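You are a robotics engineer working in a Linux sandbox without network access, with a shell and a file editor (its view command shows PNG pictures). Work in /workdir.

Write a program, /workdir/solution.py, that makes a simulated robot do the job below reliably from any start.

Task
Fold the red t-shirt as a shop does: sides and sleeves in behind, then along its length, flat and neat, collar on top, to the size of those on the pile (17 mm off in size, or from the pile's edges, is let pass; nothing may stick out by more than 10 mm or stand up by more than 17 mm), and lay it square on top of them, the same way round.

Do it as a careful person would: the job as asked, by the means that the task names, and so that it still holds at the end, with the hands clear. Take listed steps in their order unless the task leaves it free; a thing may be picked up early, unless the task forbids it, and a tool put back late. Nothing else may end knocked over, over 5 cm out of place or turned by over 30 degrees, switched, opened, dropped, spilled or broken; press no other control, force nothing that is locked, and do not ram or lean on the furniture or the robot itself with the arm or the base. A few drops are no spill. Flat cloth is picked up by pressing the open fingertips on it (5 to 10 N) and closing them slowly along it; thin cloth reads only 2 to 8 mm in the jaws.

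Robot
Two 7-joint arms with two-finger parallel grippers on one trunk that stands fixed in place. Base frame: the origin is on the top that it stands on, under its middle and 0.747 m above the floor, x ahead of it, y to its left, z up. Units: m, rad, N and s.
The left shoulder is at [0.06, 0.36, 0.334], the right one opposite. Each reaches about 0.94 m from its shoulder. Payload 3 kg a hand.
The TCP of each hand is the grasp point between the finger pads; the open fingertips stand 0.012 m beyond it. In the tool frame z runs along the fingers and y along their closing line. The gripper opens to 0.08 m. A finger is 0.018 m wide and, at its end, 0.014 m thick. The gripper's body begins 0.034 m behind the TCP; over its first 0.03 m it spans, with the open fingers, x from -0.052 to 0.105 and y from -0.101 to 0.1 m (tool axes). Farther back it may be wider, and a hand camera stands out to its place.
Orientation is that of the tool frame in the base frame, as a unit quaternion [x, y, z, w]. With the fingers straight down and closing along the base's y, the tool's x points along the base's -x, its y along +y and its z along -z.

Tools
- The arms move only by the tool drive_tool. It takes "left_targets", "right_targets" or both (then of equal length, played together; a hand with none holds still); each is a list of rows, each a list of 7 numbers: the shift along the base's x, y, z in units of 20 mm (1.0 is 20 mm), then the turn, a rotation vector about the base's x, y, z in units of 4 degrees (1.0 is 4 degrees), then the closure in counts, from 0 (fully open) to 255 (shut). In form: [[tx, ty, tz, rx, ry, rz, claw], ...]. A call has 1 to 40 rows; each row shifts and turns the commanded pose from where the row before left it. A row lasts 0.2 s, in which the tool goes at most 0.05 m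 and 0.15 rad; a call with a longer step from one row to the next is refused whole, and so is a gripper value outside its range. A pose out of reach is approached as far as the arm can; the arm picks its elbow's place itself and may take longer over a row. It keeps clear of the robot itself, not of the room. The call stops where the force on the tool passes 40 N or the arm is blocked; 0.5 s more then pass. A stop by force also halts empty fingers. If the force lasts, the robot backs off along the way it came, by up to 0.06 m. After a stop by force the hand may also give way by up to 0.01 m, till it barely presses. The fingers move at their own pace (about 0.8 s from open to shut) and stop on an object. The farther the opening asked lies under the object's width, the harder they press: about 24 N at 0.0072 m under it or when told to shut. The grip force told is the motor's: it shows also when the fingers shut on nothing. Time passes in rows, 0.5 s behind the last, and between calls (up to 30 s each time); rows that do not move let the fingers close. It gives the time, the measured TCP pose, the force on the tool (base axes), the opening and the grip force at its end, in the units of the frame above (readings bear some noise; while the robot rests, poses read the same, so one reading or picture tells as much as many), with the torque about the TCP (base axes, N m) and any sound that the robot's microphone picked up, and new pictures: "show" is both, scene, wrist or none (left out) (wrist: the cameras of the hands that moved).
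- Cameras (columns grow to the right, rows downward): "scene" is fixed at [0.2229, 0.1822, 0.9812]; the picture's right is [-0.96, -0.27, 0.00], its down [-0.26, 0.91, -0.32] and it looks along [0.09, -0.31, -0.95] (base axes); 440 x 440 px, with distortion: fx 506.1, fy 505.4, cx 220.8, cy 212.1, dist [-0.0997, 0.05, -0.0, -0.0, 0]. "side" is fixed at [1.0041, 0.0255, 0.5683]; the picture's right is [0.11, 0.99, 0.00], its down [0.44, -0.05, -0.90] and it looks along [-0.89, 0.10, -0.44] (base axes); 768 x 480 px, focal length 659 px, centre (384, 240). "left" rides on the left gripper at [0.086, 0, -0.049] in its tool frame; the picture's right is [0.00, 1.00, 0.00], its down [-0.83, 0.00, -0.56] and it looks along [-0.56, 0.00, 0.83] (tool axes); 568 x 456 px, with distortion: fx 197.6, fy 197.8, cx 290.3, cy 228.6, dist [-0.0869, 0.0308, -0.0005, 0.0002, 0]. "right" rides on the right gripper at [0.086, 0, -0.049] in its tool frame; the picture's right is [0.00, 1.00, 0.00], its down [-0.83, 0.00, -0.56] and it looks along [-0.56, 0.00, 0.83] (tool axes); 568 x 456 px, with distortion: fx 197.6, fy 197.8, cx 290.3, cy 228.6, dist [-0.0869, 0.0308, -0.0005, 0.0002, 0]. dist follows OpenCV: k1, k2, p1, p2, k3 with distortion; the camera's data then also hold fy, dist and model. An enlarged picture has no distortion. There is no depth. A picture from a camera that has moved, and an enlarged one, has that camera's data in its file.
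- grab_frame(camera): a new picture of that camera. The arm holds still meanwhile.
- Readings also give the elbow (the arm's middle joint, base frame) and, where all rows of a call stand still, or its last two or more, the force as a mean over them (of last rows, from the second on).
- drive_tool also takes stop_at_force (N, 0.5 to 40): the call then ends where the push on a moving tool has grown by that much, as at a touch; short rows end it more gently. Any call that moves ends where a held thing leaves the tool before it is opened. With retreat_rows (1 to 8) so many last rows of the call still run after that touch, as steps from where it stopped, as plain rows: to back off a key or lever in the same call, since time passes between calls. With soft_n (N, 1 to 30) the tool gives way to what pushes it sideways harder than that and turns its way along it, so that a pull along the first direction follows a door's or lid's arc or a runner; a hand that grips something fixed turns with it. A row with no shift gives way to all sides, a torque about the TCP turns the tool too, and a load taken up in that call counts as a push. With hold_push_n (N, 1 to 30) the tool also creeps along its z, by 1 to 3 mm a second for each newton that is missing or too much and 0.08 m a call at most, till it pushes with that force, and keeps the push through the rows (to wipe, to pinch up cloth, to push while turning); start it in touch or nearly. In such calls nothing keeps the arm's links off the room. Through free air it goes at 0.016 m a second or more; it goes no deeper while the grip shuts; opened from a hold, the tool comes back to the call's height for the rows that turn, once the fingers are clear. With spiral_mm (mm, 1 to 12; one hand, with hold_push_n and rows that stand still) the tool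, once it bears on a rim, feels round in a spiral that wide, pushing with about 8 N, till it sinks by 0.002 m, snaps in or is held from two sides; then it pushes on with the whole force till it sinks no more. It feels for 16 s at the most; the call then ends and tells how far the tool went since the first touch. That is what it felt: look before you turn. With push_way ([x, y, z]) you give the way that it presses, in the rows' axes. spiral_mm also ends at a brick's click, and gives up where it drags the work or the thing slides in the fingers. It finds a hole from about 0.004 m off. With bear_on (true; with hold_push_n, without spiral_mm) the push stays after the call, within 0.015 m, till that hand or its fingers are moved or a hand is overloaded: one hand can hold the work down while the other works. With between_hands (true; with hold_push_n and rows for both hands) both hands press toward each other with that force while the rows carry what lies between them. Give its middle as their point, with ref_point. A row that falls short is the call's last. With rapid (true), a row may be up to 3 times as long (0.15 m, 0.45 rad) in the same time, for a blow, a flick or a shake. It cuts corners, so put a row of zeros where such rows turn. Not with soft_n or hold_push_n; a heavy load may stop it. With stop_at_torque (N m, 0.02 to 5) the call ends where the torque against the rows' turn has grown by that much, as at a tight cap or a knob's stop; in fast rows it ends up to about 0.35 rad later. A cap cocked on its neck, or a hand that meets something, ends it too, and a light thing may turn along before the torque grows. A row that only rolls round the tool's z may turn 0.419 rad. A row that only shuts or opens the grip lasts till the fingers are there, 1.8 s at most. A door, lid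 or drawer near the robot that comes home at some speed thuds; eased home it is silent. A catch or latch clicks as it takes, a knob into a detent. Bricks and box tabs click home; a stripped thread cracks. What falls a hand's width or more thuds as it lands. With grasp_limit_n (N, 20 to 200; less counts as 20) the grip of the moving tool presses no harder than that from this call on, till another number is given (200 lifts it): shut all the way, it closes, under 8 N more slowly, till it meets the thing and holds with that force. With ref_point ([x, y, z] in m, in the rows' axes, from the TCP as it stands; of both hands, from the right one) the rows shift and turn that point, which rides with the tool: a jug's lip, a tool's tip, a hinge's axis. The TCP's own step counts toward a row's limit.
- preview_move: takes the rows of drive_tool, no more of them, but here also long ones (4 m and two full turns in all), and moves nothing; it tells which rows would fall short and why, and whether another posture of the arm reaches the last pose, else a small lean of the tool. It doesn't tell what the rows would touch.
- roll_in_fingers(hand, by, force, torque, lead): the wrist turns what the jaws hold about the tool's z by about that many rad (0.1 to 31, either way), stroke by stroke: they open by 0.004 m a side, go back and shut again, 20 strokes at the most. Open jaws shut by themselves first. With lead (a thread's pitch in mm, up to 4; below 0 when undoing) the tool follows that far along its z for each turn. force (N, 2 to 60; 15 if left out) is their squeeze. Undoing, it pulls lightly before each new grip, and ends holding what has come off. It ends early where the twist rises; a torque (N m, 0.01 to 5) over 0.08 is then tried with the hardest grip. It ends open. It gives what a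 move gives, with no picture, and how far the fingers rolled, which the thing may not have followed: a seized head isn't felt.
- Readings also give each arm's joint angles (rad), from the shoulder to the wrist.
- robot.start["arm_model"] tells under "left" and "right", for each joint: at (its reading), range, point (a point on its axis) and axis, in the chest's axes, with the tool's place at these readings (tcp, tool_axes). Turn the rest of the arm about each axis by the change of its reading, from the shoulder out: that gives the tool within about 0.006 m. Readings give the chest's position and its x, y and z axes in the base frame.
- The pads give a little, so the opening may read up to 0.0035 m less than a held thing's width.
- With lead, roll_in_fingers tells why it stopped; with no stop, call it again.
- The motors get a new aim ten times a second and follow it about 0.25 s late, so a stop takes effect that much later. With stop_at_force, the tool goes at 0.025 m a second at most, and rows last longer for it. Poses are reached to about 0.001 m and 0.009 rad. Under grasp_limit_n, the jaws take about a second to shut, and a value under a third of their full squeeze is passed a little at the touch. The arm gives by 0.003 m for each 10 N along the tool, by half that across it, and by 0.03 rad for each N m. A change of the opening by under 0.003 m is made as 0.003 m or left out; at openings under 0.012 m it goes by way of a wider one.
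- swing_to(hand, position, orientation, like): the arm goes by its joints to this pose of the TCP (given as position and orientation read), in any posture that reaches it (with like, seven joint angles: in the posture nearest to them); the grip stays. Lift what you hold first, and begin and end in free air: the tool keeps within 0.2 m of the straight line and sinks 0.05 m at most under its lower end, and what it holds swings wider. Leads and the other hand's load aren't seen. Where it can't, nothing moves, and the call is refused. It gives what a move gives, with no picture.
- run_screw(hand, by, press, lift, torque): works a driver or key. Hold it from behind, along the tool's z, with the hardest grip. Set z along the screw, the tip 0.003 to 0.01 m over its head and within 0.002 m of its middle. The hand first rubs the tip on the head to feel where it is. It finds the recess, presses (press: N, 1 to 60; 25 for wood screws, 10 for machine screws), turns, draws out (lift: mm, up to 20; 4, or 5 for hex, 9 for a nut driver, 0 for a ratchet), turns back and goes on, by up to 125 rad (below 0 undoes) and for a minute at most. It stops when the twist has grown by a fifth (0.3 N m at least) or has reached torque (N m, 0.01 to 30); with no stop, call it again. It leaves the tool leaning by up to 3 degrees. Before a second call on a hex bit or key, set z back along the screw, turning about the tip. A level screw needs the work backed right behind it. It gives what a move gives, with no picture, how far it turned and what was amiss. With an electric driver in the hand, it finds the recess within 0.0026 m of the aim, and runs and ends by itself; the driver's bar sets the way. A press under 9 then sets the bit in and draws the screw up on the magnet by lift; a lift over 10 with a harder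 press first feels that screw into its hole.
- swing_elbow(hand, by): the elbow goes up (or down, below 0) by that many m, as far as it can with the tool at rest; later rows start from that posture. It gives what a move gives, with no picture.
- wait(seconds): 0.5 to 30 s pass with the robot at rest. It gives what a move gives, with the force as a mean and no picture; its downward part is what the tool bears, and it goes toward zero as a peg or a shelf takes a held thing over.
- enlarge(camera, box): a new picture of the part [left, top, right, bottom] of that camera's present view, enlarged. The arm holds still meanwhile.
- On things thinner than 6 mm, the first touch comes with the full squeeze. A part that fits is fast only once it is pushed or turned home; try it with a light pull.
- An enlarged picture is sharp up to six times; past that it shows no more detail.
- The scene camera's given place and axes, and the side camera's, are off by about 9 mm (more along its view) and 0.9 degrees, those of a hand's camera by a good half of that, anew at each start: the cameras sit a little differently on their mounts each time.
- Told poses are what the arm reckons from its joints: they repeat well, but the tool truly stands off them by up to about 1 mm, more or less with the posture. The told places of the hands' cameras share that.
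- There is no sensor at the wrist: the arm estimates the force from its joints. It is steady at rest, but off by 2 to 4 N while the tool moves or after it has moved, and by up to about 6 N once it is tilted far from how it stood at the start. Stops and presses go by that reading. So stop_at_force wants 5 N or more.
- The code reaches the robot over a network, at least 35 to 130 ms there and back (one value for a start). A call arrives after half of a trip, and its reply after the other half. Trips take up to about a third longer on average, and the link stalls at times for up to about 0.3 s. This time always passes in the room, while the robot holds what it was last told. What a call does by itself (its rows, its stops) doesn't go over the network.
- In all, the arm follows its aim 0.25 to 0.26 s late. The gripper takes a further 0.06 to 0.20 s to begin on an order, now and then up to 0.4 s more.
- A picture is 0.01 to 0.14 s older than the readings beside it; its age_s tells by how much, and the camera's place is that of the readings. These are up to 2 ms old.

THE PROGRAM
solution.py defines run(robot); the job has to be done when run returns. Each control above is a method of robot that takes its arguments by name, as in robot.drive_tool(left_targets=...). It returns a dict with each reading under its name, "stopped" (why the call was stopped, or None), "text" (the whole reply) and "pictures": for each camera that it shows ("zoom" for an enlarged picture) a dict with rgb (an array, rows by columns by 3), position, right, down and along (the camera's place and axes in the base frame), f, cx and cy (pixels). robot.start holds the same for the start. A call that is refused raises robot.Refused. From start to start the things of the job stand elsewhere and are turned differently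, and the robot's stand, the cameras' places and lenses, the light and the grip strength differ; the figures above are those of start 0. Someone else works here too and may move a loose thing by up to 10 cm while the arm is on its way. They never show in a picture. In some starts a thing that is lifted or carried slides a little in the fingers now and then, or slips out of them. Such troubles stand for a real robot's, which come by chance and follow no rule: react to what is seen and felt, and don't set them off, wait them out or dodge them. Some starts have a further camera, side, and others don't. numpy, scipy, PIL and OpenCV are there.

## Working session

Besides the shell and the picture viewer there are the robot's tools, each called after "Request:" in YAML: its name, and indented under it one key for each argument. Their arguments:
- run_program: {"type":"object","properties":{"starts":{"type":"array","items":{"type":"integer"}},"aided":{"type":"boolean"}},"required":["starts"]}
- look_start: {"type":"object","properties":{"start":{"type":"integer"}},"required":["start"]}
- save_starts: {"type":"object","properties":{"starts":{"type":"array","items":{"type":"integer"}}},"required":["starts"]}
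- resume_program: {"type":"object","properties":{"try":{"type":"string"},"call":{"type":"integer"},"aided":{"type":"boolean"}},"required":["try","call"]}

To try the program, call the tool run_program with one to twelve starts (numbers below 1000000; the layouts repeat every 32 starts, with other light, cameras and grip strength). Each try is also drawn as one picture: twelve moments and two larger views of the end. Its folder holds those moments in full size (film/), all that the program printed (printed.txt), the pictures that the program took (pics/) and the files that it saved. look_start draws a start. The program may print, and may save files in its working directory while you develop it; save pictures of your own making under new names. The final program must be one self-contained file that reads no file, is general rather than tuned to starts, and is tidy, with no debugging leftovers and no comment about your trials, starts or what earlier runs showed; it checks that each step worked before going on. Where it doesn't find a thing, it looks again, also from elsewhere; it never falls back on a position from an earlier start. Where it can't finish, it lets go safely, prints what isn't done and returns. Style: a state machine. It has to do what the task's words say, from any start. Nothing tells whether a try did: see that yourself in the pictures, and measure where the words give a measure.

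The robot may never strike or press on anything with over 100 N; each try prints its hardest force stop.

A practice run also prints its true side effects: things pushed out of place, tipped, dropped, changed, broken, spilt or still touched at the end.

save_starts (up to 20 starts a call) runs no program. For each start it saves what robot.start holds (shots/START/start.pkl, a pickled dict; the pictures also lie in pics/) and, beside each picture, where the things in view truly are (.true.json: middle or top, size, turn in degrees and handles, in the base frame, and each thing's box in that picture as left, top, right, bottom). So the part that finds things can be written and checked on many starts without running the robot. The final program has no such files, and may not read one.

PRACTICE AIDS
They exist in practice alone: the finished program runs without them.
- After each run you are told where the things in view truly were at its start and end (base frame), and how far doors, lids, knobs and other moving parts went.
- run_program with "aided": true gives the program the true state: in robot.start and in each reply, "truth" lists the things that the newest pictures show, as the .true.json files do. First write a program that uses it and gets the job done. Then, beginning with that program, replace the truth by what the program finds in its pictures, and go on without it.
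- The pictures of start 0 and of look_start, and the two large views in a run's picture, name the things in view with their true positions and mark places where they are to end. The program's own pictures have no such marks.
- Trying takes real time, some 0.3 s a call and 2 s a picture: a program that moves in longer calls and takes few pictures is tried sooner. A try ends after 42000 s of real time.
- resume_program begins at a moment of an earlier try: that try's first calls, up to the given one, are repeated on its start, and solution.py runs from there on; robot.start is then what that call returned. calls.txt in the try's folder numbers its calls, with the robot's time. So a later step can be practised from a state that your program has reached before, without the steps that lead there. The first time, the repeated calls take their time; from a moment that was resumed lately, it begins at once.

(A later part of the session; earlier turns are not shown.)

View /workdir/v/b.png

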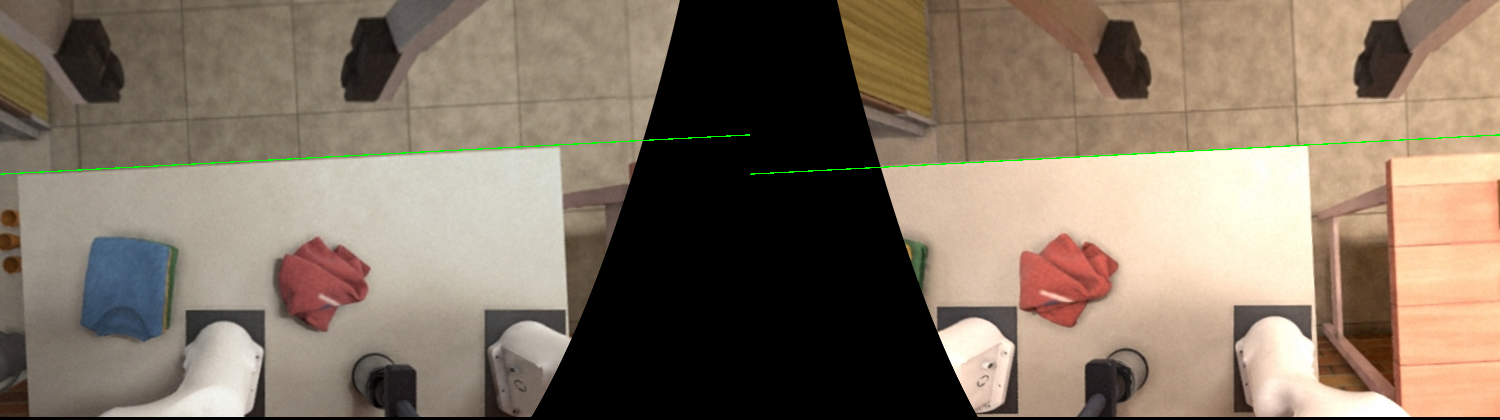

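View /workdir/v/a.png

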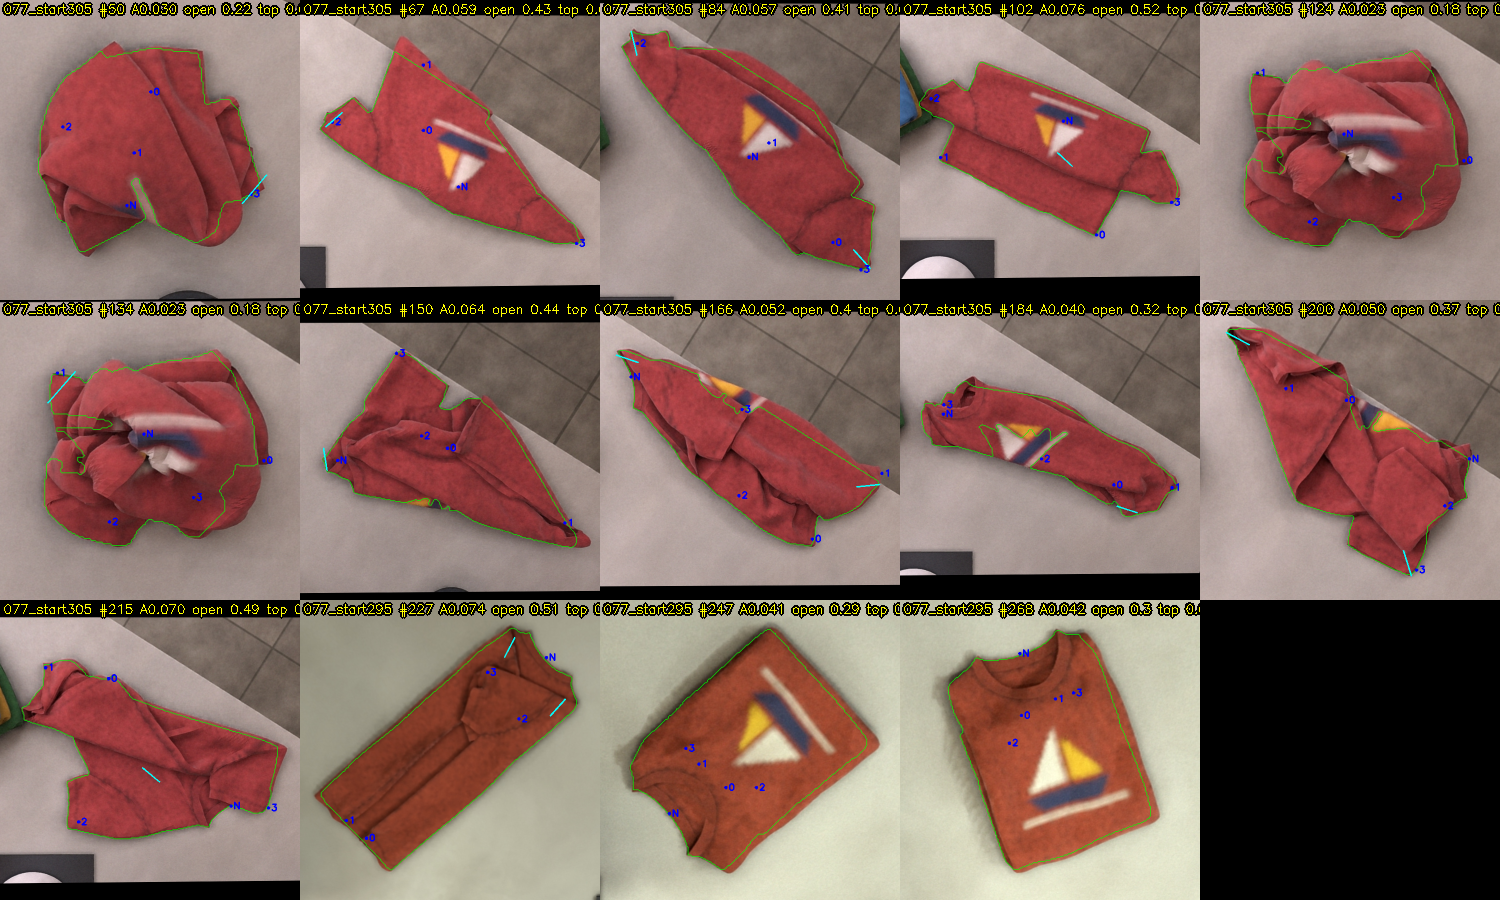

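```bash
mkdir -p /tmp/w; cd /workdir/dev; mkdir -p old/ctx16; cp m*.py old/ctx16/; wc -l m*.py; cat m50_job.py
```

```text
    66 m00_head.py
   460 m10_motion.py
   130 m20_camera.py
   308 m30_sight.py
   520 m40_hands.py
   666 m50_job.py
    12 map1.py
    10 mk.py
    13 mkl.py
  2185 total


# ----------------------------------------------------------------------------------------------
# The job, as a state machine: each state does one step and gives the state that follows.
# ----------------------------------------------------------------------------------------------

THICKNESS, TOLERANCE = 0.021, 0.017
# How much longer and wider a shirt ends up, patted flat on the pile, than its creases are laid apart.
SPREADING = np.array([-0.004, 0.014])
# How much farther in a side's crease comes to lie than halfway between the pinch and where it is let go.
SIDE_DRIFT = 0.008
# The middle of the room that the spread shirt takes, and its radius.
WORK_MIDDLE, WORK_RADIUS = np.array([0.3, 0.0]), 0.26
PILE_SHIFTS = Grid((-0.26, -0.46), (0.33, 0.47), 0.02).xy.reshape(-1, 2).round(3)
# How far a hand shifts sideways between the pictures that give a height.
STEREO = (-0.05, 0.05, 0.0)
MOST_STEPS, MOST_TROUBLES, MOST_PATS = 300, 30, 12


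def cheapest(choices, cost, enough):
    """The lowest cost and its choice; the search ends at one that is low enough."""
    best = (math.inf, None)
    for choice in choices:
        best = min(best, (cost(choice), choice), key=lambda pair: pair[0])
        if best[0] < enough:
            break
    return best


class Fold:
    """A fold in the shirt's own axes.

    Each span is a place to pinch and the place to lay it on. The fingers close along one heading and from this opening,
    and let go at this height.
    """

    def __init__(self, spans, closing, opening, height, price=0.0):
        self.spans, self.closing, self.opening, self.height, self.price = spans, closing, opening, height, price
        self.crease = spans.mean(axis=1)
        if closing:
            self.crease[:, 0] = 0.0, SHOULDER


class Job:
    def __init__(self, robot):
        self.bench = Bench(robot)
        self.body = self.bench.body
        self.outline = self.frame = self.goal = self.home = self.shift = self.size = None
        self.released, self.edges, self.creases = {}, {}, {}
        self.stroked, self.bumps = [], []
        self.slides = self.pats = self.rejects = self.stuck = 0
        self.draws, self.spreads = 1, 0
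        self.gauged = self.ridged = False
        self.resume = self.survey
        self.undone = "the t-shirt is not folded"

    def run(self):
        state, troubles = self.resume, 0
        for _ in range(MOST_STEPS):
            try:
                state = state()
            except Trouble as trouble:
                print(f"{state.__name__}: {trouble}")
                troubles, self.stuck = troubles + 1, self.stuck + 1
                if isinstance(trouble, Lost) or troubles == MOST_TROUBLES:
                    break
                if isinstance(trouble, Untidy) or self.stuck > 5 and self.resume in (self.check_folds, self.locate_pile):
                    self.resume, self.undone = self.make_room, "the t-shirt is not folded"
                    self.draws, self.stuck = 2, 0
                state = self.recover
            if state is None:
                return
        self.give_up()

    def recover(self):
        self.bench.let_go()
        return self.resume

    def give_up(self):
        try:
            self.bench.let_go()
            if self.home is not None:
                self.return_pile()
        except Trouble as trouble:
            print(f"clearing up: {trouble}")
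        print(f"Not done: {self.undone}.")

    # Getting to know the place

    def survey(self):
        """Finds the table's edge and the pile from high up."""
        bench, body = self.bench, self.body
        balls = np.vstack([body.arms[h].balls(np.array(body.robot.start[h + "_joint angles"])) for h in HANDS])
        for view in WIDE_VIEWS:
            bench.view(*view)
            pictures = [bench.picture(h) for h in HANDS]
            if view is WIDE_VIEWS[0]:
                table = bench.table = Table(pictures, body.table)
                # The room beyond the edge counts as free only where the arms stood in it at the start.
                open_ahead = (np.tile(BALL_RADII, 2) - table.inset(balls)).max() > 0.03
                behind = max(-table.normal @ arm.foot for arm in body.arms.values())
                body.walls = [(table.normal, table.far + (0.35 if open_ahead else 0.0)), (-table.normal, behind + 0.28)]
            try:
                bench.set_pile(Pile(pictures, bench.table))
            except Trouble:
                continue
            bench.table.settle_sides(bench.pile.frame.place(packet_pattern()))
            self.resume = self.size_up if self.gauged else self.gauge
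            return self.resume
        raise Lost("the pile is not in sight")

    def gauge(self):
        """Touches a bare spot of the table with each hand, and sets its camera right by the fingertips."""
        bench, body = self.bench, self.body
        cloth = bench.look(0.02).points[::40]
        ring = [[*(0.1 * direction(a)), 0] for a in range(0, 360, 45)]
        heights = []
        for hand in HANDS:
            def price(origins, _):
                gaps = np.linalg.norm(origins[:, None] - cloth, axis=2).min(axis=1)
                return excess(0.12 - gaps) + 10 * np.linalg.norm(origins - [0.4, 0.1 * SIDE[hand]], axis=1)

            spot = bench.sites([0], ring, {hand: [[0, 0, 0]]}, price, 1)[0].origin
            plan = body.plan([{hand: [Way(at(spot, HOVER), heading(spot - body.arms[hand].foot), give=(30, 10, 0), claw=0),
                                      Way(at(spot, 0.012)), Way(at(spot, -0.025), speed=0.006), Way(at(spot, HOVER))]}])
            bench.begin(plan)
            bench.check(body.move(part(plan.ways, 0, 2)))
            self.place_camera(hand)
            if not body.move(part(plan.ways, 2, 3), stop_at_force=6):
                raise Trouble("the table top was not felt")
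            heights.append(body.tip(hand)[2] - tip_rise(body.now[hand].pose[4]))
            bench.check(body.move(part(plan.ways, 3)))
            bench.rest()
        body.table = bench.table.height = float(np.mean(heights))
        return self.align_cameras

    def place_camera(self, hand):
        pose = self.body.measured(hand)
        around = pose[:3] + np.array([[x, y, 0] for x in (-0.03, 0.025) for y in (-0.07, 0.07)]) @ rotation(pose).T
        self.bench.camera_shifts[hand] += camera_shift(self.bench.enlarged(hand, self.bench.picture(hand), around), pose)

    def align_cameras(self):
        """Turns each hand about its camera, and sets the camera's axes right so that its pictures agree."""
        bench, body = self.bench, self.body
        self.resume, self.gauged = self.survey, True
        shots = {h: [(bench.picture(h), body.measured(h))] for h in HANDS}
        for yaw, pitch in ((-40, 18), (0, -15), (40, 18)):
            turned = rotation([0, 0, 0, yaw, pitch, 0])
            bench.check(body.move({h: [Way(picture.position + turned @ ((pose[:3] - picture.position) @ rotation(pose)),
                                           yaw, pitch, give=EXACT)] for h, ((picture, pose), *_) in shots.items()}))
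            for hand in HANDS:
                shots[hand].append((bench.picture(hand), body.measured(hand)))
        bench.camera_turns = {h: camera_turn(*zip(*shots[h]), bench.table.height) for h in HANDS}
        return self.survey

    def size_up(self):
        """Measures the height of the pile, and the size to fold to."""
        bench, pile = self.bench, self.bench.pile
        self.resume = self.survey
        pictures = bench.measure_pile(STEREO)
        pile.top += np.median(pile.surface(pictures, -0.03, 0.03)[:, 2]) + ROUNDING / 2
        pile.measure(pictures[-1:], bench.table)
        self.size = pile.size - SPREADING
        return self.make_room

    def make_room(self):
        """Draws the pile aside if it stands where the shirt has to be spread."""
        bench, pile = self.bench, self.bench.pile
        self.resume = self.make_room
        if pile.beside(WORK_MIDDLE) > WORK_RADIUS:
            return self.inspect
        outline = bench.look()
        outline = outline if pile.beside(outline.middle) > 0.03 else None
        hand = bench.nearest_first(pile.middle)[0]
        prices, bends = bench.routes(PILE_SHIFTS, outline)
        prices += (excess(WORK_RADIUS + 0.07 - pile.beside(WORK_MIDDLE - PILE_SHIFTS))
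                   + 3 * bench.awkward(hand, pile.middle + PILE_SHIFTS, pile.top)
                   + excess(0.13 - bench.table.inset(pile.middle + PILE_SHIFTS)))
        self.shift_pile(PILE_SHIFTS[prices.argmin()], 0.025, outline)
        return self.inspect

    def shift_pile(self, shift, thickness, cloth=None):
        """Draws the pile along and looks where it has got to."""
        bench = self.bench
        self.home = bench.pile.middle if self.home is None else self.home
        bench.drag(shift, thickness, cloth)
        seen, = bench.look_at_pile(is_blue if cloth else is_red_or_blue)
        if seen.area < 0.02:
            raise Trouble("the pile is not in sight")
        off = np.diff(bench.pile.overhang(seen.points), axis=0)[0] / 2 @ bench.pile.frame.axes
        bench.set_pile(bench.pile.moved(off))
        if norm(off) > 0.03:
            raise Trouble("the pile has not come all the way")

    # Spreading the shirt out

    def inspect(self):
        """Looks at the unfolded shirt and chooses the next step."""
        self.resume, self.edges = self.inspect, {}
        outline = self.outline = self.bench.look()
        if self.bench.pile.beside(outline.points).min() < -0.02 or self.stuck > 5:
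            return self.gather
        if self.draws or self.stuck > 2:
            return self.draw_out
        self.frame = outline.hem()
        if self.frame is not None:
            self.released = {hand: self.frame.place(SLEEVE_TIP * [1, SIDE[hand]]) for hand in HANDS}
            self.spreads = 0
            whole, flaps = outline.refine(self.frame, pattern()), self.flaps()
            # The print is on the chest. On a flap that lies over the back it shows only in part, or nearer to the hem.
            if outline.printed > (0.0026 if 0 in flaps else 0.0015) and self.frame.own(outline.print_points)[:, 0].mean() > 0.222:
                return self.turn_round
            # A collar that two strokes have not brought out lies underneath.
            if flaps and (0 in flaps or self.flap_width(0) < 0.06):
                return self.smooth
            if max(map(self.flap_width, range(len(FLAPS)))) < 0.028 + 0.006 * self.rejects and whole.scale.min() > 0.92:
                self.frame = Frame(whole.origin, whole.angle)
                return self.fold_side
            self.rejects += bool(self.stroked)
        return self.spread if self.spreads < 2 and self.far_corners() else self.draw_out

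    def lowest_corners(self):
        """The corners that hung down while two hands held the shirt, the lowest one first."""
        hull = self.outline.hull()
        drops = (hull - self.released["right"]) @ perp(self.released["left"] - self.released["right"])
        return hull[np.argsort(-drops)[:max(1, np.sum(drops > 0.6 * drops.max()))]]

    def far_corners(self):
        """The two corners farthest apart, the left one first, but not the same two again; None if they are too close."""
        hull, again = self.outline.hull(), len(self.released) == 2
        pair = max(itertools.product(self.lowest_corners() if again else hull, hull), key=lambda p: norm(p[0] - p[1]))
        left, right = sorted(pair, key=lambda corner: -corner[1])
        return (left, right) if norm(left - right) > (0.36 if again else 0.41) and left[1] > right[1] + 0.1 else None

    def lead_corner(self):
        """The corner to draw the shirt out by, and the hand for it: the one that hung lowest, if the shirt has hung."""
        if len(self.released) == 1:
            (hand, place), = self.released.items()
            return self.outline.farthest(place), OTHER[hand]
        if len(self.released) == 2:
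            corner = self.lowest_corners()[0]
            return corner, self.bench.nearest_first(corner)[0]
        return self.outline.farthest(self.outline.middle), "right"

    def handle(self, plan, thickness):
        """Pinches, carries and lets go as planned."""
        ways = self.bench.pinch(plan, self.outline, thickness)
        self.released = {}
        self.bench.carry(ways)
        self.stuck = 0

    def shake_out(self, plan):
        self.handle(plan, 0.008)
        self.draws, self.spreads = max(self.draws - 1, 0), self.spreads + 1 if len(plan.ways) == 2 else 0
        self.released = {hand: ways[-3].tip[:2] for hand, ways in plan.ways.items()}
        self.stroked, self.slides = [], 0
        return self.inspect

    def farther(self, place):
        """How much farther from the edge to pinch near this place, for the pinches that failed there."""
        return 0.005 * self.bench.misses(place)

    def corner_grip(self, corner, inset, turn, play, opening):
        """A grip on a corner, clear of the table's edge, with the fingers closing so many degrees off the way that it points."""
        table, farther = self.bench.table, self.farther(corner)
        place, outward = self.outline.tip(corner, inset + farther)
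        return Grip(place - max(0, 0.016 + farther - table.inset(place)) * table.normal, outward + turn, play, opening + farther)

    def gather(self):
        """Brings the shirt to the free part of the table as a heap."""
        bench, floor = self.bench, self.bench.table.height
        level, lift = floor, 0.06 if bench.pile.beside(self.outline.points).min() > 0 else 0.35
        if bench.pile.beside(self.outline.points).max() < 0.09:
            self.outline, level = *bench.look_at_pile(is_red), bench.pile.top
        outline = self.outline
        inner = outline.points[outline.depth(outline.points) > 0.5 * outline.depths[outline.mask].max()][::10]
        places = {h: inner[np.argmin(bench.awkward(h, inner, level) - 30 * outline.depth(inner)
                                     + excess(0.04 - bench.table.inset(inner)))] for h in HANDS}
        hand = min(HANDS, key=lambda h: bench.awkward(h, places[h], level) - SIDE[h] * places[h][1])
        place, goal = places[hand], bench.open_place(hand)
        bench.stand_aside(OTHER[hand])
        self.handle(self.body.plan(bench.pinching(
            {hand: bench.easy_grip(hand, place, 0.05)},
            {hand: [Way(at(place, level + lift)), Way(at(goal, level + lift), give=FREE), Way(at(goal, floor + 0.04))]},
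            level)), 0.03)
        return self.inspect

    def draw_out(self):
        """Lifts the shirt by one corner and lays it down at full length, which shows the corner opposite."""
        return self.draw(*self.lead_corner())

    def turn_round(self):
        """Draws the shirt out with its sides changed over, so that it comes to lie on its other face next time."""
< truncated lines 305-418 >
..., [0.012, -0.009]), (SLEEVE_TIP, 0.3, [-0.003, -0.012])):
                # A corner that hangs over the table's edge is taken to be where it belongs, and has to be slid in first.
                if table.inset(self.frame.place(np.multiply(corner, [1, side]))) > -0.015:
                    corner = half[np.argmax(half[:, 1] - slope * np.abs(half[:, 0] - corner[0]))]
                place = np.add(corner, inset) + np.sign(inset) * self.farther(self.frame.place(np.multiply(corner, [1, side])))
                crease = side * self.creases[-side](place[0]) + width if self.edges else width / 2
                spans.append([place, [place[0], 2 * (crease + SIDE_DRIFT) - place[1]]])
            folds.append(Fold(np.array(spans) * [1, side], 90, 0.026, 0.014, 1.3 * excess(along)))
        return folds

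    def fold_side(self):
        """Folds a side in over the back, sleeve and all."""
        self.resume = self.check_folds
        fold = self.make_fold(self.side_folds(self.frame.own(self.outline.points)))
        if fold is None:
            return self.slide
        side = int(np.sign(fold.spans[0, 0, 1]))
        self.edges[side] = fold.spans[..., 1].mean() - side * SIDE_DRIFT
        return self.check_folds

    def fold_length(self):
        """Folds the upper half back over the lower one, so that the collar comes to lie on top."""
        outline, frame = self.outline, self.frame
        own, middle, shoulders = frame.own(outline.points), (self.creases[1] + self.creases[-1]) / 2, []
        for side in (1, -1):
            edge = outline.edge(frame, 1, side, 0.37, 0.395)[:, 1]
            place = np.array([SHOULDER + 0.006, (np.median(edge) if len(edge) else self.creases[side](SHOULDER)) - side * 0.018])
            if outline.shows(frame.place([place]))[0]:
                place[0] = own[np.abs(own[:, 1] - place[1]) < 0.002, 0].max()
            shoulders.append(place)
        crease, spans = np.mean(shoulders, axis=0)[0] - self.size[0], []
        for shoulder in shoulders:
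            along, across = shoulder - [0.033 + self.farther(frame.place(shoulder)), 0]
            spans.append([[along, across], [2 * crease - along, across + middle(2 * crease - along) - middle(along)]])
        if self.make_fold([Fold(np.array(spans), 0, 0.034, 0.022)]) is None:
            return self.slide
        self.frame, self.shift = Frame(frame.place([crease, middle(crease)]), frame.angle + 180), None
        return self.locate_pile

    def fold_price(self, fold, site, shifts=0.0):
        """A rough price for a fold with the shirt lying in this frame, or shifted from there."""
        bench, spans, prices = self.bench, site.place(fold.spans) + shifts, []
        for left, right in itertools.permutations(np.moveaxis(spans, -3, 0)):
            prices.append(bench.awkward("left", left, 0) + bench.awkward("right", right, 0)
                          + 0.05 * excess(right[..., 1] - left[..., 1] + 0.15 - 0.6 * np.linalg.norm(left - right, axis=-1)))
        grips, ends = spans[..., 0, :], site.place([fold.crease]) + shifts
        return (fold.price + np.min(np.sum(prices, axis=-1), axis=0) + excess(-0.01 - bench.table.inset(ends)).sum(axis=(-1, -2))
                + 4 * excess(0.03 - bench.table.inset(grips), 0.09 - grips[..., 0]).sum(axis=-1))

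    def fold_options(self, folds, site):
        """The most promising of these folds with the shirt lying in this frame, and the ways to make it."""
        fold = min(folds, key=lambda f: self.fold_price(f, site))
        spans = site.place(fold.spans)
        on_table = self.bench.table.inset(spans[:, 0]).min() > 0.012
        return fold, self.bench.folding(spans, site.angle + fold.closing, fold.opening, fold.height) if on_table else []

    def fold_cost(self, folds, site):
        fold, options = self.fold_options(folds, site)
        return fold.price + self.bench.cost(options, 25)

    def fold_site(self, folds, hands=None, first=lambda site: 0.0):
        """The cost of one of these folds where the shirt would lie best for it, and its frame there.

        hands and first give the places and the cost of a move that comes before the fold.
        """
        bench, frame, cloth = self.bench, self.frame, self.shape()[::10]
        middle, loose = cloth.mean(axis=0), np.isin(np.sign(cloth[:, 1]), list(self.edges), invert=True)

        def price(origins, angle):
            turn = Frame((0, 0), angle)
            hanging = np.maximum(0, -bench.table.inset(origins[:, None] + turn.place(cloth))).mean(axis=1)
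            shifts = origins + turn.place(middle) - frame.place(middle)
            halfway = Frame(frame.place(middle), (angle + frame.angle) / 2).place(cloth - middle) + shifts[:, None] / 2
            return (np.min([self.fold_price(fold, turn, origins[:, None, None]) for fold in folds], axis=0)
                    + ((angle - frame.angle) / (40 if self.edges else 20)) ** 2 + 500 * hanging + 30 * excess(hanging - 0.025)
                    + 0.02 * excess(np.linalg.norm(shifts, axis=1)) + 0.3 * bench.crowded(halfway, -0.01, 0.15).sum(axis=1))

        turns = np.arange(-108, 109, 6) if self.edges else np.arange(-60, 61, 5)
        return cheapest(bench.sites(frame.angle + turns, np.c_[cloth, 0.3 * loose], hands or {}, price, 10),
                        lambda site: max(self.fold_cost(folds, site), first(site)), 35)

    def make_fold(self, folds):
        """Makes one of these folds and gives it. Where there is no room, gives None and sets the goal to slide the shirt to."""
        here = self.fold_cost(folds, self.frame)
        if here == math.inf and self.slides and self.frame.offset(self.goal, self.shape()) < 0.005:
            here, self.frame = self.fold_cost(folds, self.goal), self.goal
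        if here > 50 and self.slides < 4:
            there, self.goal = self.fold_site(folds)
            if there < 0.6 * here:
                return None
        if here == math.inf:
            raise Untidy("there is no room to fold the t-shirt where it lies")
        fold, options = self.fold_options(folds, self.frame)
        self.handle(self.body.plan(options, 25), 0.002 if len(self.edges) < 2 else 0.006)
        self.slides, self.stroked = 0, list(set(self.stroked))
        return fold

    def slide(self):
        """Slides the flat shirt toward where there is room for the next step."""
        bench = self.bench
        places = self.frame.own(self.outline.grid.xy[::16, ::16].reshape(-1, 2))
        places = places[(self.outline.depth(self.frame.place(places)) > 0.025) & (places[:, 0] < 0.38)]
        middle = places.mean(axis=0)
        goals = [self.frame.toward(self.goal, share, middle) for share in (1.0, 0.6, 0.35)]
        goal = cheapest(goals, lambda site: bench.cost(bench.sliding(places, self.frame, site), 20), 60)[1] or self.goal
        bench.push(self.body.plan(bench.sliding(places, self.frame, goal), 20), self.outline, 0.002 + 0.005 * len(self.edges))
        self.frame = goal
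        self.slides += 1
        return self.resume

    # Laying the shirt on the pile

    def locate_pile(self):
        """Looks at the pile again, and finds how far it has to come for both hands to reach over it."""
        self.resume = self.locate_pile
        self.bench.rest()
        self.bench.measure_pile()
        if self.shift is None:
            self.shift = self.pile_shift()
        return self.check_packet

    def pile_shift(self):
        bench, pile = self.bench, self.bench.pile

        def cost(shift):
            stand = pile.moved(shift)
            over = bench.cost(bench.laying(stand.frame, stand.top + 0.05, stand), pile=stand) + 8 * shift.any()
            return max(over, self.pickup_site(shift)[0] / 2) if over < 40 else 2 * over

        prices, reach = bench.routes(PILE_SHIFTS)[0], 0
        for hand in HANDS:
            across = SIDE[hand] * np.sign(pile.frame.axes[1, 1]) * 0.05
            for along, height in ((0.03, 0.08), (0.225, 0.26)):
                reach += bench.awkward(hand, pile.frame.place([along, across]) + PILE_SHIFTS, height)
        shifts = [*scattered(PILE_SHIFTS, prices + 0.15 * reach, 3), *scattered(PILE_SHIFTS, prices + reach, 7)]
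        shift = cheapest([np.zeros(2), *shifts], cost, 30)[1]
        return np.zeros(2) if shift is None else shift

    def in_the_way(self, xy, shift):
        """A price for cloth at these places while the pile is drawn along by this shift."""
        legs = (self.bench.routes(shift[None])[1][0], shift)
        return sum(excess(0.025 - self.bench.pile.beside(xy - leg)).sum(axis=-1) for leg in legs) * shift.any()

    def pickup_cost(self, site, shift):
        bench, stand = self.bench, self.bench.pile.moved(shift)
        if self.in_the_way(site.place(packet_pattern()[::10]), shift) > 4:
            return math.inf
        return bench.cost(bench.laying(site, bench.table.height, stand), 25, stand)

    def pickup_site(self, shift):
        """The cost of carrying the folded shirt to the shifted pile from where it would lie best for that, and its frame there."""
        bench, pile, cloth = self.bench, self.bench.pile, packet_pattern()[::10]

        def price(origins, angle):
            return ((wrap(angle - pile.frame.angle) / 25) ** 2 + (wrap(angle - self.frame.angle) / 50) ** 2
                    + 3 * self.in_the_way(origins[:, None] + Frame((0, 0), angle).place(cloth), shift)
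                    + 20 * np.linalg.norm(origins + 0.11 * direction(angle) - [0.35, 0], axis=1))

        grips = {h: [[0.03, SIDE[h] * np.sign(pile.frame.axes[1, 1]) * 0.05, 0]] for h in HANDS}
        sites = bench.sites(pile.frame.angle + np.arange(-60, 61, 12), np.c_[cloth, 0 * cloth[:, 0]], grips, price, 10)
        return cheapest(sites, lambda site: self.pickup_cost(site, shift), 45)

    def check_packet(self):
        """Measures the folded shirt on the table and chooses what has to be moved before it can go on the pile."""
        bench = self.bench
        self.resume = self.locate_pile
        outline = self.outline = bench.look(0.012)
        fitted = outline.fit(packet_pattern(bench.pile.size), self.frame.angle + np.arange(-40, 41, 4))
        self.frame = Frame(fitted.origin, fitted.angle)
        longer, wider = np.ptp(self.frame.own(outline.points), axis=0) - bench.pile.size
        # A collar that stands up makes the shirt look short, and falls flat when it is carried.
        if not (-0.045 < longer < 0.026 and -0.026 < wider < 0.016) or outline.printed < 0.001:
            raise Untidy("the folded t-shirt has not got the size of the others, with its front on top")
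        self.undone = "the folded t-shirt does not lie on the pile"
        here = self.pickup_cost(self.frame, self.shift)
        if here > 60 and self.slides < 4:
            there, self.goal = self.pickup_site(self.shift)
            if there < 0.7 * here:
                return self.slide
        return self.fetch_pile if self.shift.any() and here < math.inf else self.carry

    def fetch_pile(self):
        """Draws the pile to where both hands reach over it."""
        shift, self.shift = self.shift, None
        self.shift_pile(shift, 0.008, self.outline)
        self.shift = np.zeros(2)
        return self.locate_pile

    def carry(self):
        """Lays the folded shirt on the pile: with both hands, which keeps it flatter, or else with one."""
        bench, level = self.bench, self.bench.table.height
        try:
            plan = self.body.plan(bench.laying(self.frame, level, bench.pile), 25)
        except NoWay:
            hand = bench.nearest_first(bench.pile.middle)[0]
            bench.stand_aside(OTHER[hand])
            plan = self.body.plan(bench.laying(self.frame, level, bench.pile, [hand]))
        ways = bench.pinch(plan, self.outline, 0.012)
        self.resume, self.ridged, self.pats = self.check_pile, len(ways) == 1, 0
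        bench.carry(ways)
        return self.check_pile

    def check_pile(self):
        """Measures how far the shirt stands up, and compares its edges with those of the pile under it."""
        bench, pile = self.bench, self.bench.pile
        self.resume = self.check_pile
        if not self.pats:
            bench.rest()
        pictures = bench.look_down(pile.middle, pile.top, STEREO)
        shirt, both = bench.look_at_pile(is_red, is_red_or_blue, pictures=pictures[-1:])
        if not shirt.area or pile.beside(shirt.points).min() > 0:
            return self.check_packet
        self.outline, beyond = shirt, pile.overhang(shirt.points)
        surface = pile.surface(pictures, 0.0, 0.06)
        surface = surface[shirt.depth(surface[:, :2]) > 0.012] - THICKNESS * UP
        standing = np.percentile(surface[:, 2], 99) if len(surface) else math.inf
        print(f"edges beyond those of the pile: {np.round(1000 * beyond.T).astype(int).tolist()} mm, "
              f"standing up: {1000 * standing:.0f} mm")
        off = max(np.abs(beyond).max(), np.abs(beyond.sum(axis=0)).max(), (pile.overhang(both.points) - beyond).max())
        if off < 2 * TOLERANCE and standing > 0.65 * TOLERANCE and self.pats < MOST_PATS:
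            high = surface[surface[:, 2] > 0.55 * TOLERANCE]
            self.bumps = list(scattered(high[:, :2], -high[:, 2], 4))
            return self.pat
        if max(off, standing) > TOLERANCE:
            raise Untidy("the t-shirt does not lie flat and square on the pile")
        self.undone, self.resume = "the pile is not back in its place", self.finish
        return self.finish

    def pat(self):
        """Presses the bumps flat. A ridge along the front is smoothed instead, by opening the fingers on it."""
        bench = self.bench
        places = bench.pile.frame.place([[0.15, 0], [0.085, 0]]) if self.ridged else self.bumps
        openings = np.arange(0.025, 0.061, 0.007) if self.ridged else [0.02]
        self.ridged, self.pats = False, self.pats + max(len(places), 3)
        for place in places:
            with contextlib.suppress(NoWay):
                plan = self.body.plan(bench.patting(place, openings[0], 10 if len(openings) > 1 else 60), 40)
                (hand, tip), = bench.touch(plan, None, 0.012).items()
                bench.check(self.body.move({hand: [Way(tip, claw=claw_for(opening)) for opening in openings]
                                            + plan.ways[hand][1::-1]}))
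        return self.check_pile

    def return_pile(self):
        """Draws the pile back to where it stood."""
        self.bench.rest()
        if norm(self.home - self.bench.pile.middle) > 0.02:
            self.shift_pile(self.home - self.bench.pile.middle, 0.016)
        self.home, self.pats = None, min(self.pats, MOST_PATS // 2)
        return self.check_pile

    def finish(self):
        if self.home is not None:
            return self.return_pile
        self.bench.rest()
        print("Done: the red t-shirt lies folded on the pile.")
        return None


def run(robot):
    Job(robot).run()
```

```bash
cd /workdir/dev; sed -n 300,420p m50_job.py
```

```text
        if bench.awkward(hand, grip.place, 0) + bench.crowded(grip.place, 0.01) > 6:
            return self.gather
        bench.stand_aside(OTHER[hand])
        cloth = mirrored([[0, 0.07, 0], [0.12, 0.11, 0.02], [0.3, 0.1, 0.03], [0.52, 0.02, 0]])
        hands = {hand: [[-0.03, 0, 0.53], [0.45, 0, 0.07], [0.52, 0, 0]], OTHER[hand]: [[0, 0, 0]]}
        across = 90 * SIDE[hand]
        options = []
        for site in bench.sites(across + np.arange(-45, 46, 5), cloth, hands, lambda origins, angle: (
                ((angle - across) / 30) ** 2 + 0.1 * excess(-SIDE[hand] * origins[:, 1] - 0.22)
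                + 10 * np.linalg.norm(origins + 0.26 * direction(angle) - [0.33, 0], axis=1)), 4):
            ways = [Way(at((grip.place + self.outline.middle) / 2, level + 0.2), give=FREE),
                    Way(at(site.place([-0.03, 0]), level + 0.53), give=FREE), Way(rows=2),
                    Way(at(site.place([0.08, 0]), level + 0.42), give=FREE),
                    Way(at(site.place([0.45, 0]), level + 0.07), give=FREE),
                    Way(at(site.place([0.52, 0]), level + 0.02), give=FREE)]
            options += bench.pinching({hand: grip}, {hand: ways})
        try:
            plan = self.body.plan(options)
        except NoWay:
            return self.gather
        return self.shake_out(plan)

    def spread(self):
        """Hangs the shirt between two corners and lays it down away from the robot."""
        bench, level = self.bench, self.bench.table.height
        grips = {h: self.corner_grip(corner, 0.016, 0, 45, 0.036) for h, corner in zip(HANDS, self.far_corners())}
        apart = norm(grips["left"].place - grips["right"].place)
        half = np.clip(0.44, apart + 0.005, apart + 0.06) / 2
        cloth = mirrored([[0, 0.16, 0], [0.15, 0.17, 0], [0.3, 0.22, 0.11]])
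        hands = {h: [[-0.04, SIDE[h] * half, 0.33], [0.28, SIDE[h] * half, 0.02], [0, SIDE[h] * 0.15, 0]] for h in HANDS}
        # The first time, the shirt hangs doubled from a diagonal, and would slide off if that were laid at the table's edge.
        margin, options = 0.012 if self.spreads else 0.05, []
        for site in bench.sites(range(-30, 31, 5), cloth, hands, lambda origins, angle: (
                (angle / 15) ** 2 + 20 * np.linalg.norm(origins - [0.16, 0], axis=1)
                + 200 * np.maximum(0, 0.33 - bench.table.inset(origins)))):
            room = min(bench.table.inset(site.place([0, side * half])) for side in (1, -1))
            end = min(0.28, (room - margin) / (site.axes[0] @ bench.table.normal))
            path = [(0.12, 0.365, 0.24), (-0.04, 0.365, 0.24), (-0.01, 0.29, 0.14), (end, 0.305 - end, 0.24)]
            last = end - 0.3 * (0.28 - end)
            ways = {h: [Way(at(site.place([along, SIDE[h] * half]), level + height), give=FREE, speed=speed)
                        for along, height, speed in path] + [Way(at(site.place([last, SIDE[h] * half]), level + 0.02))]
                    for h in HANDS}
            for hand, (first, *_) in ways.items():
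                first.spin = wrap(site.angle + 90 * SIDE[hand] - grips[hand].closing)
            options += bench.pinching(grips, ways)
        try:
            plan = self.body.plan(options, 25)
        except NoWay:
            return self.draw_out
        return self.shake_out(plan)

    def flap_width(self, flap):
        rim, way = FLAPS[flap]
        return np.percentile(self.outline.shortfall(self.frame.place(rim), way @ self.frame.axes), 70)

    def flaps(self):
        """The widths of the flaps that are worth a stroke, by their numbers; that of the collar is 0."""
        widths = {flap: self.flap_width(flap) for flap, (_, way) in enumerate(FLAPS)
                  if self.stroked.count(flap) < 2 and np.sign(way[1]) not in self.edges}
        return {flap: width for flap, width in widths.items() if width > 0.02 + 0.007 * self.stroked.count(flap)}

    def smooth(self):
        """Slides the shirt to where it can be folded, and strokes open its upper edge, which lands folded over."""
        bench, frame = self.bench, self.frame
        flap, width = max(self.flaps().items(), key=lambda pair: pair[1] - 0.06 * abs(FLAPS[pair[0]][1][1]) ** 0.5)
        if not (self.stroked or self.edges or self.slides):
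            hands = {h: [[0.06, 0, 0], [LENGTH + 0.04, 0, 0]] for h in HANDS}
            self.goal = self.fold_site(self.side_folds(pattern()), hands,
                                       lambda site: bench.cost(bench.stroking(site, flap, width), 25))[1] or frame
            if frame.offset(self.goal, HALF_SHIRT) > 0.025:
                return self.slide
        try:
            plan = self.body.plan(bench.stroking(frame, flap, width, self.size[1] / 2 if self.edges else BODY), 40)
        except NoWay:
            self.stroked.append(flap)
        else:
            bench.push(plan, self.outline, 0.004 + 0.004 * len(self.edges))
        self.stroked.append(flap)
        return self.resume

    # Folding

    def shape(self):
        return pattern(self.edges.get(-1, -1.0), self.edges.get(1, 1.0))

    def check_folds(self):
        """Finds the shirt as it should lie by now, measures its side folds and chooses the next fold."""
        self.resume = self.check_folds
        outline = self.outline = self.bench.look()
        fitted = outline.fit(self.shape(), self.frame.angle + np.arange(-60, 61, 4))
        frame = self.frame = Frame(fitted.origin, fitted.angle)
        if outline.agreement(frame.place(self.shape()), 0.015).mean() < 0.5:
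            raise Untidy("the t-shirt has lost its shape")
        for side, wanted in self.edges.items():
            edge = outline.edge(frame, 1, side, 0.02, 0.39)
            self.creases[side] = np.poly1d(np.polyfit(*edge.T, 1) if len(edge) > 25 else [wanted])
            if (np.abs(edge[:, 1] - wanted) > 0.025).any():
                raise Untidy("a side fold is not straight")
        if self.flaps():
            return self.smooth
        return self.fold_side if len(self.edges) < 2 else self.fold_length

    def side_folds(self, own):
        """The side folds to choose from, for a shirt with these places of its own. The nearer the hem, the better."""
        folds, width, table = [], self.size[1], self.bench.table
        for side, along in itertools.product([s for s in (1, -1) if s not in self.edges], (0.0, 0.03, 0.06)):
            half, spans = own * [1, side], []
            for corner, slope, inset in (([along, BODY], 1.0, [0.012, -0.009]), (SLEEVE_TIP, 0.3, [-0.003, -0.012])):
                # A corner that hangs over the table's edge is taken to be where it belongs, and has to be slid in first.
                if table.inset(self.frame.place(np.multiply(corner, [1, side]))) > -0.015:
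                    corner = half[np.argmax(half[:, 1] - slope * np.abs(half[:, 0] - corner[0]))]
                place = np.add(corner, inset) + np.sign(inset) * self.farther(self.frame.place(np.multiply(corner, [1, side])))
                crease = side * self.creases[-side](place[0]) + width if self.edges else width / 2
                spans.append([place, [place[0], 2 * (crease + SIDE_DRIFT) - place[1]]])
            folds.append(Fold(np.array(spans) * [1, side], 90, 0.026, 0.014, 1.3 * excess(along)))
        return folds

    def fold_side(self):
        """Folds a side in over the back, sleeve and all."""
        self.resume = self.check_folds
        fold = self.make_fold(self.side_folds(self.frame.own(self.outline.points)))
```

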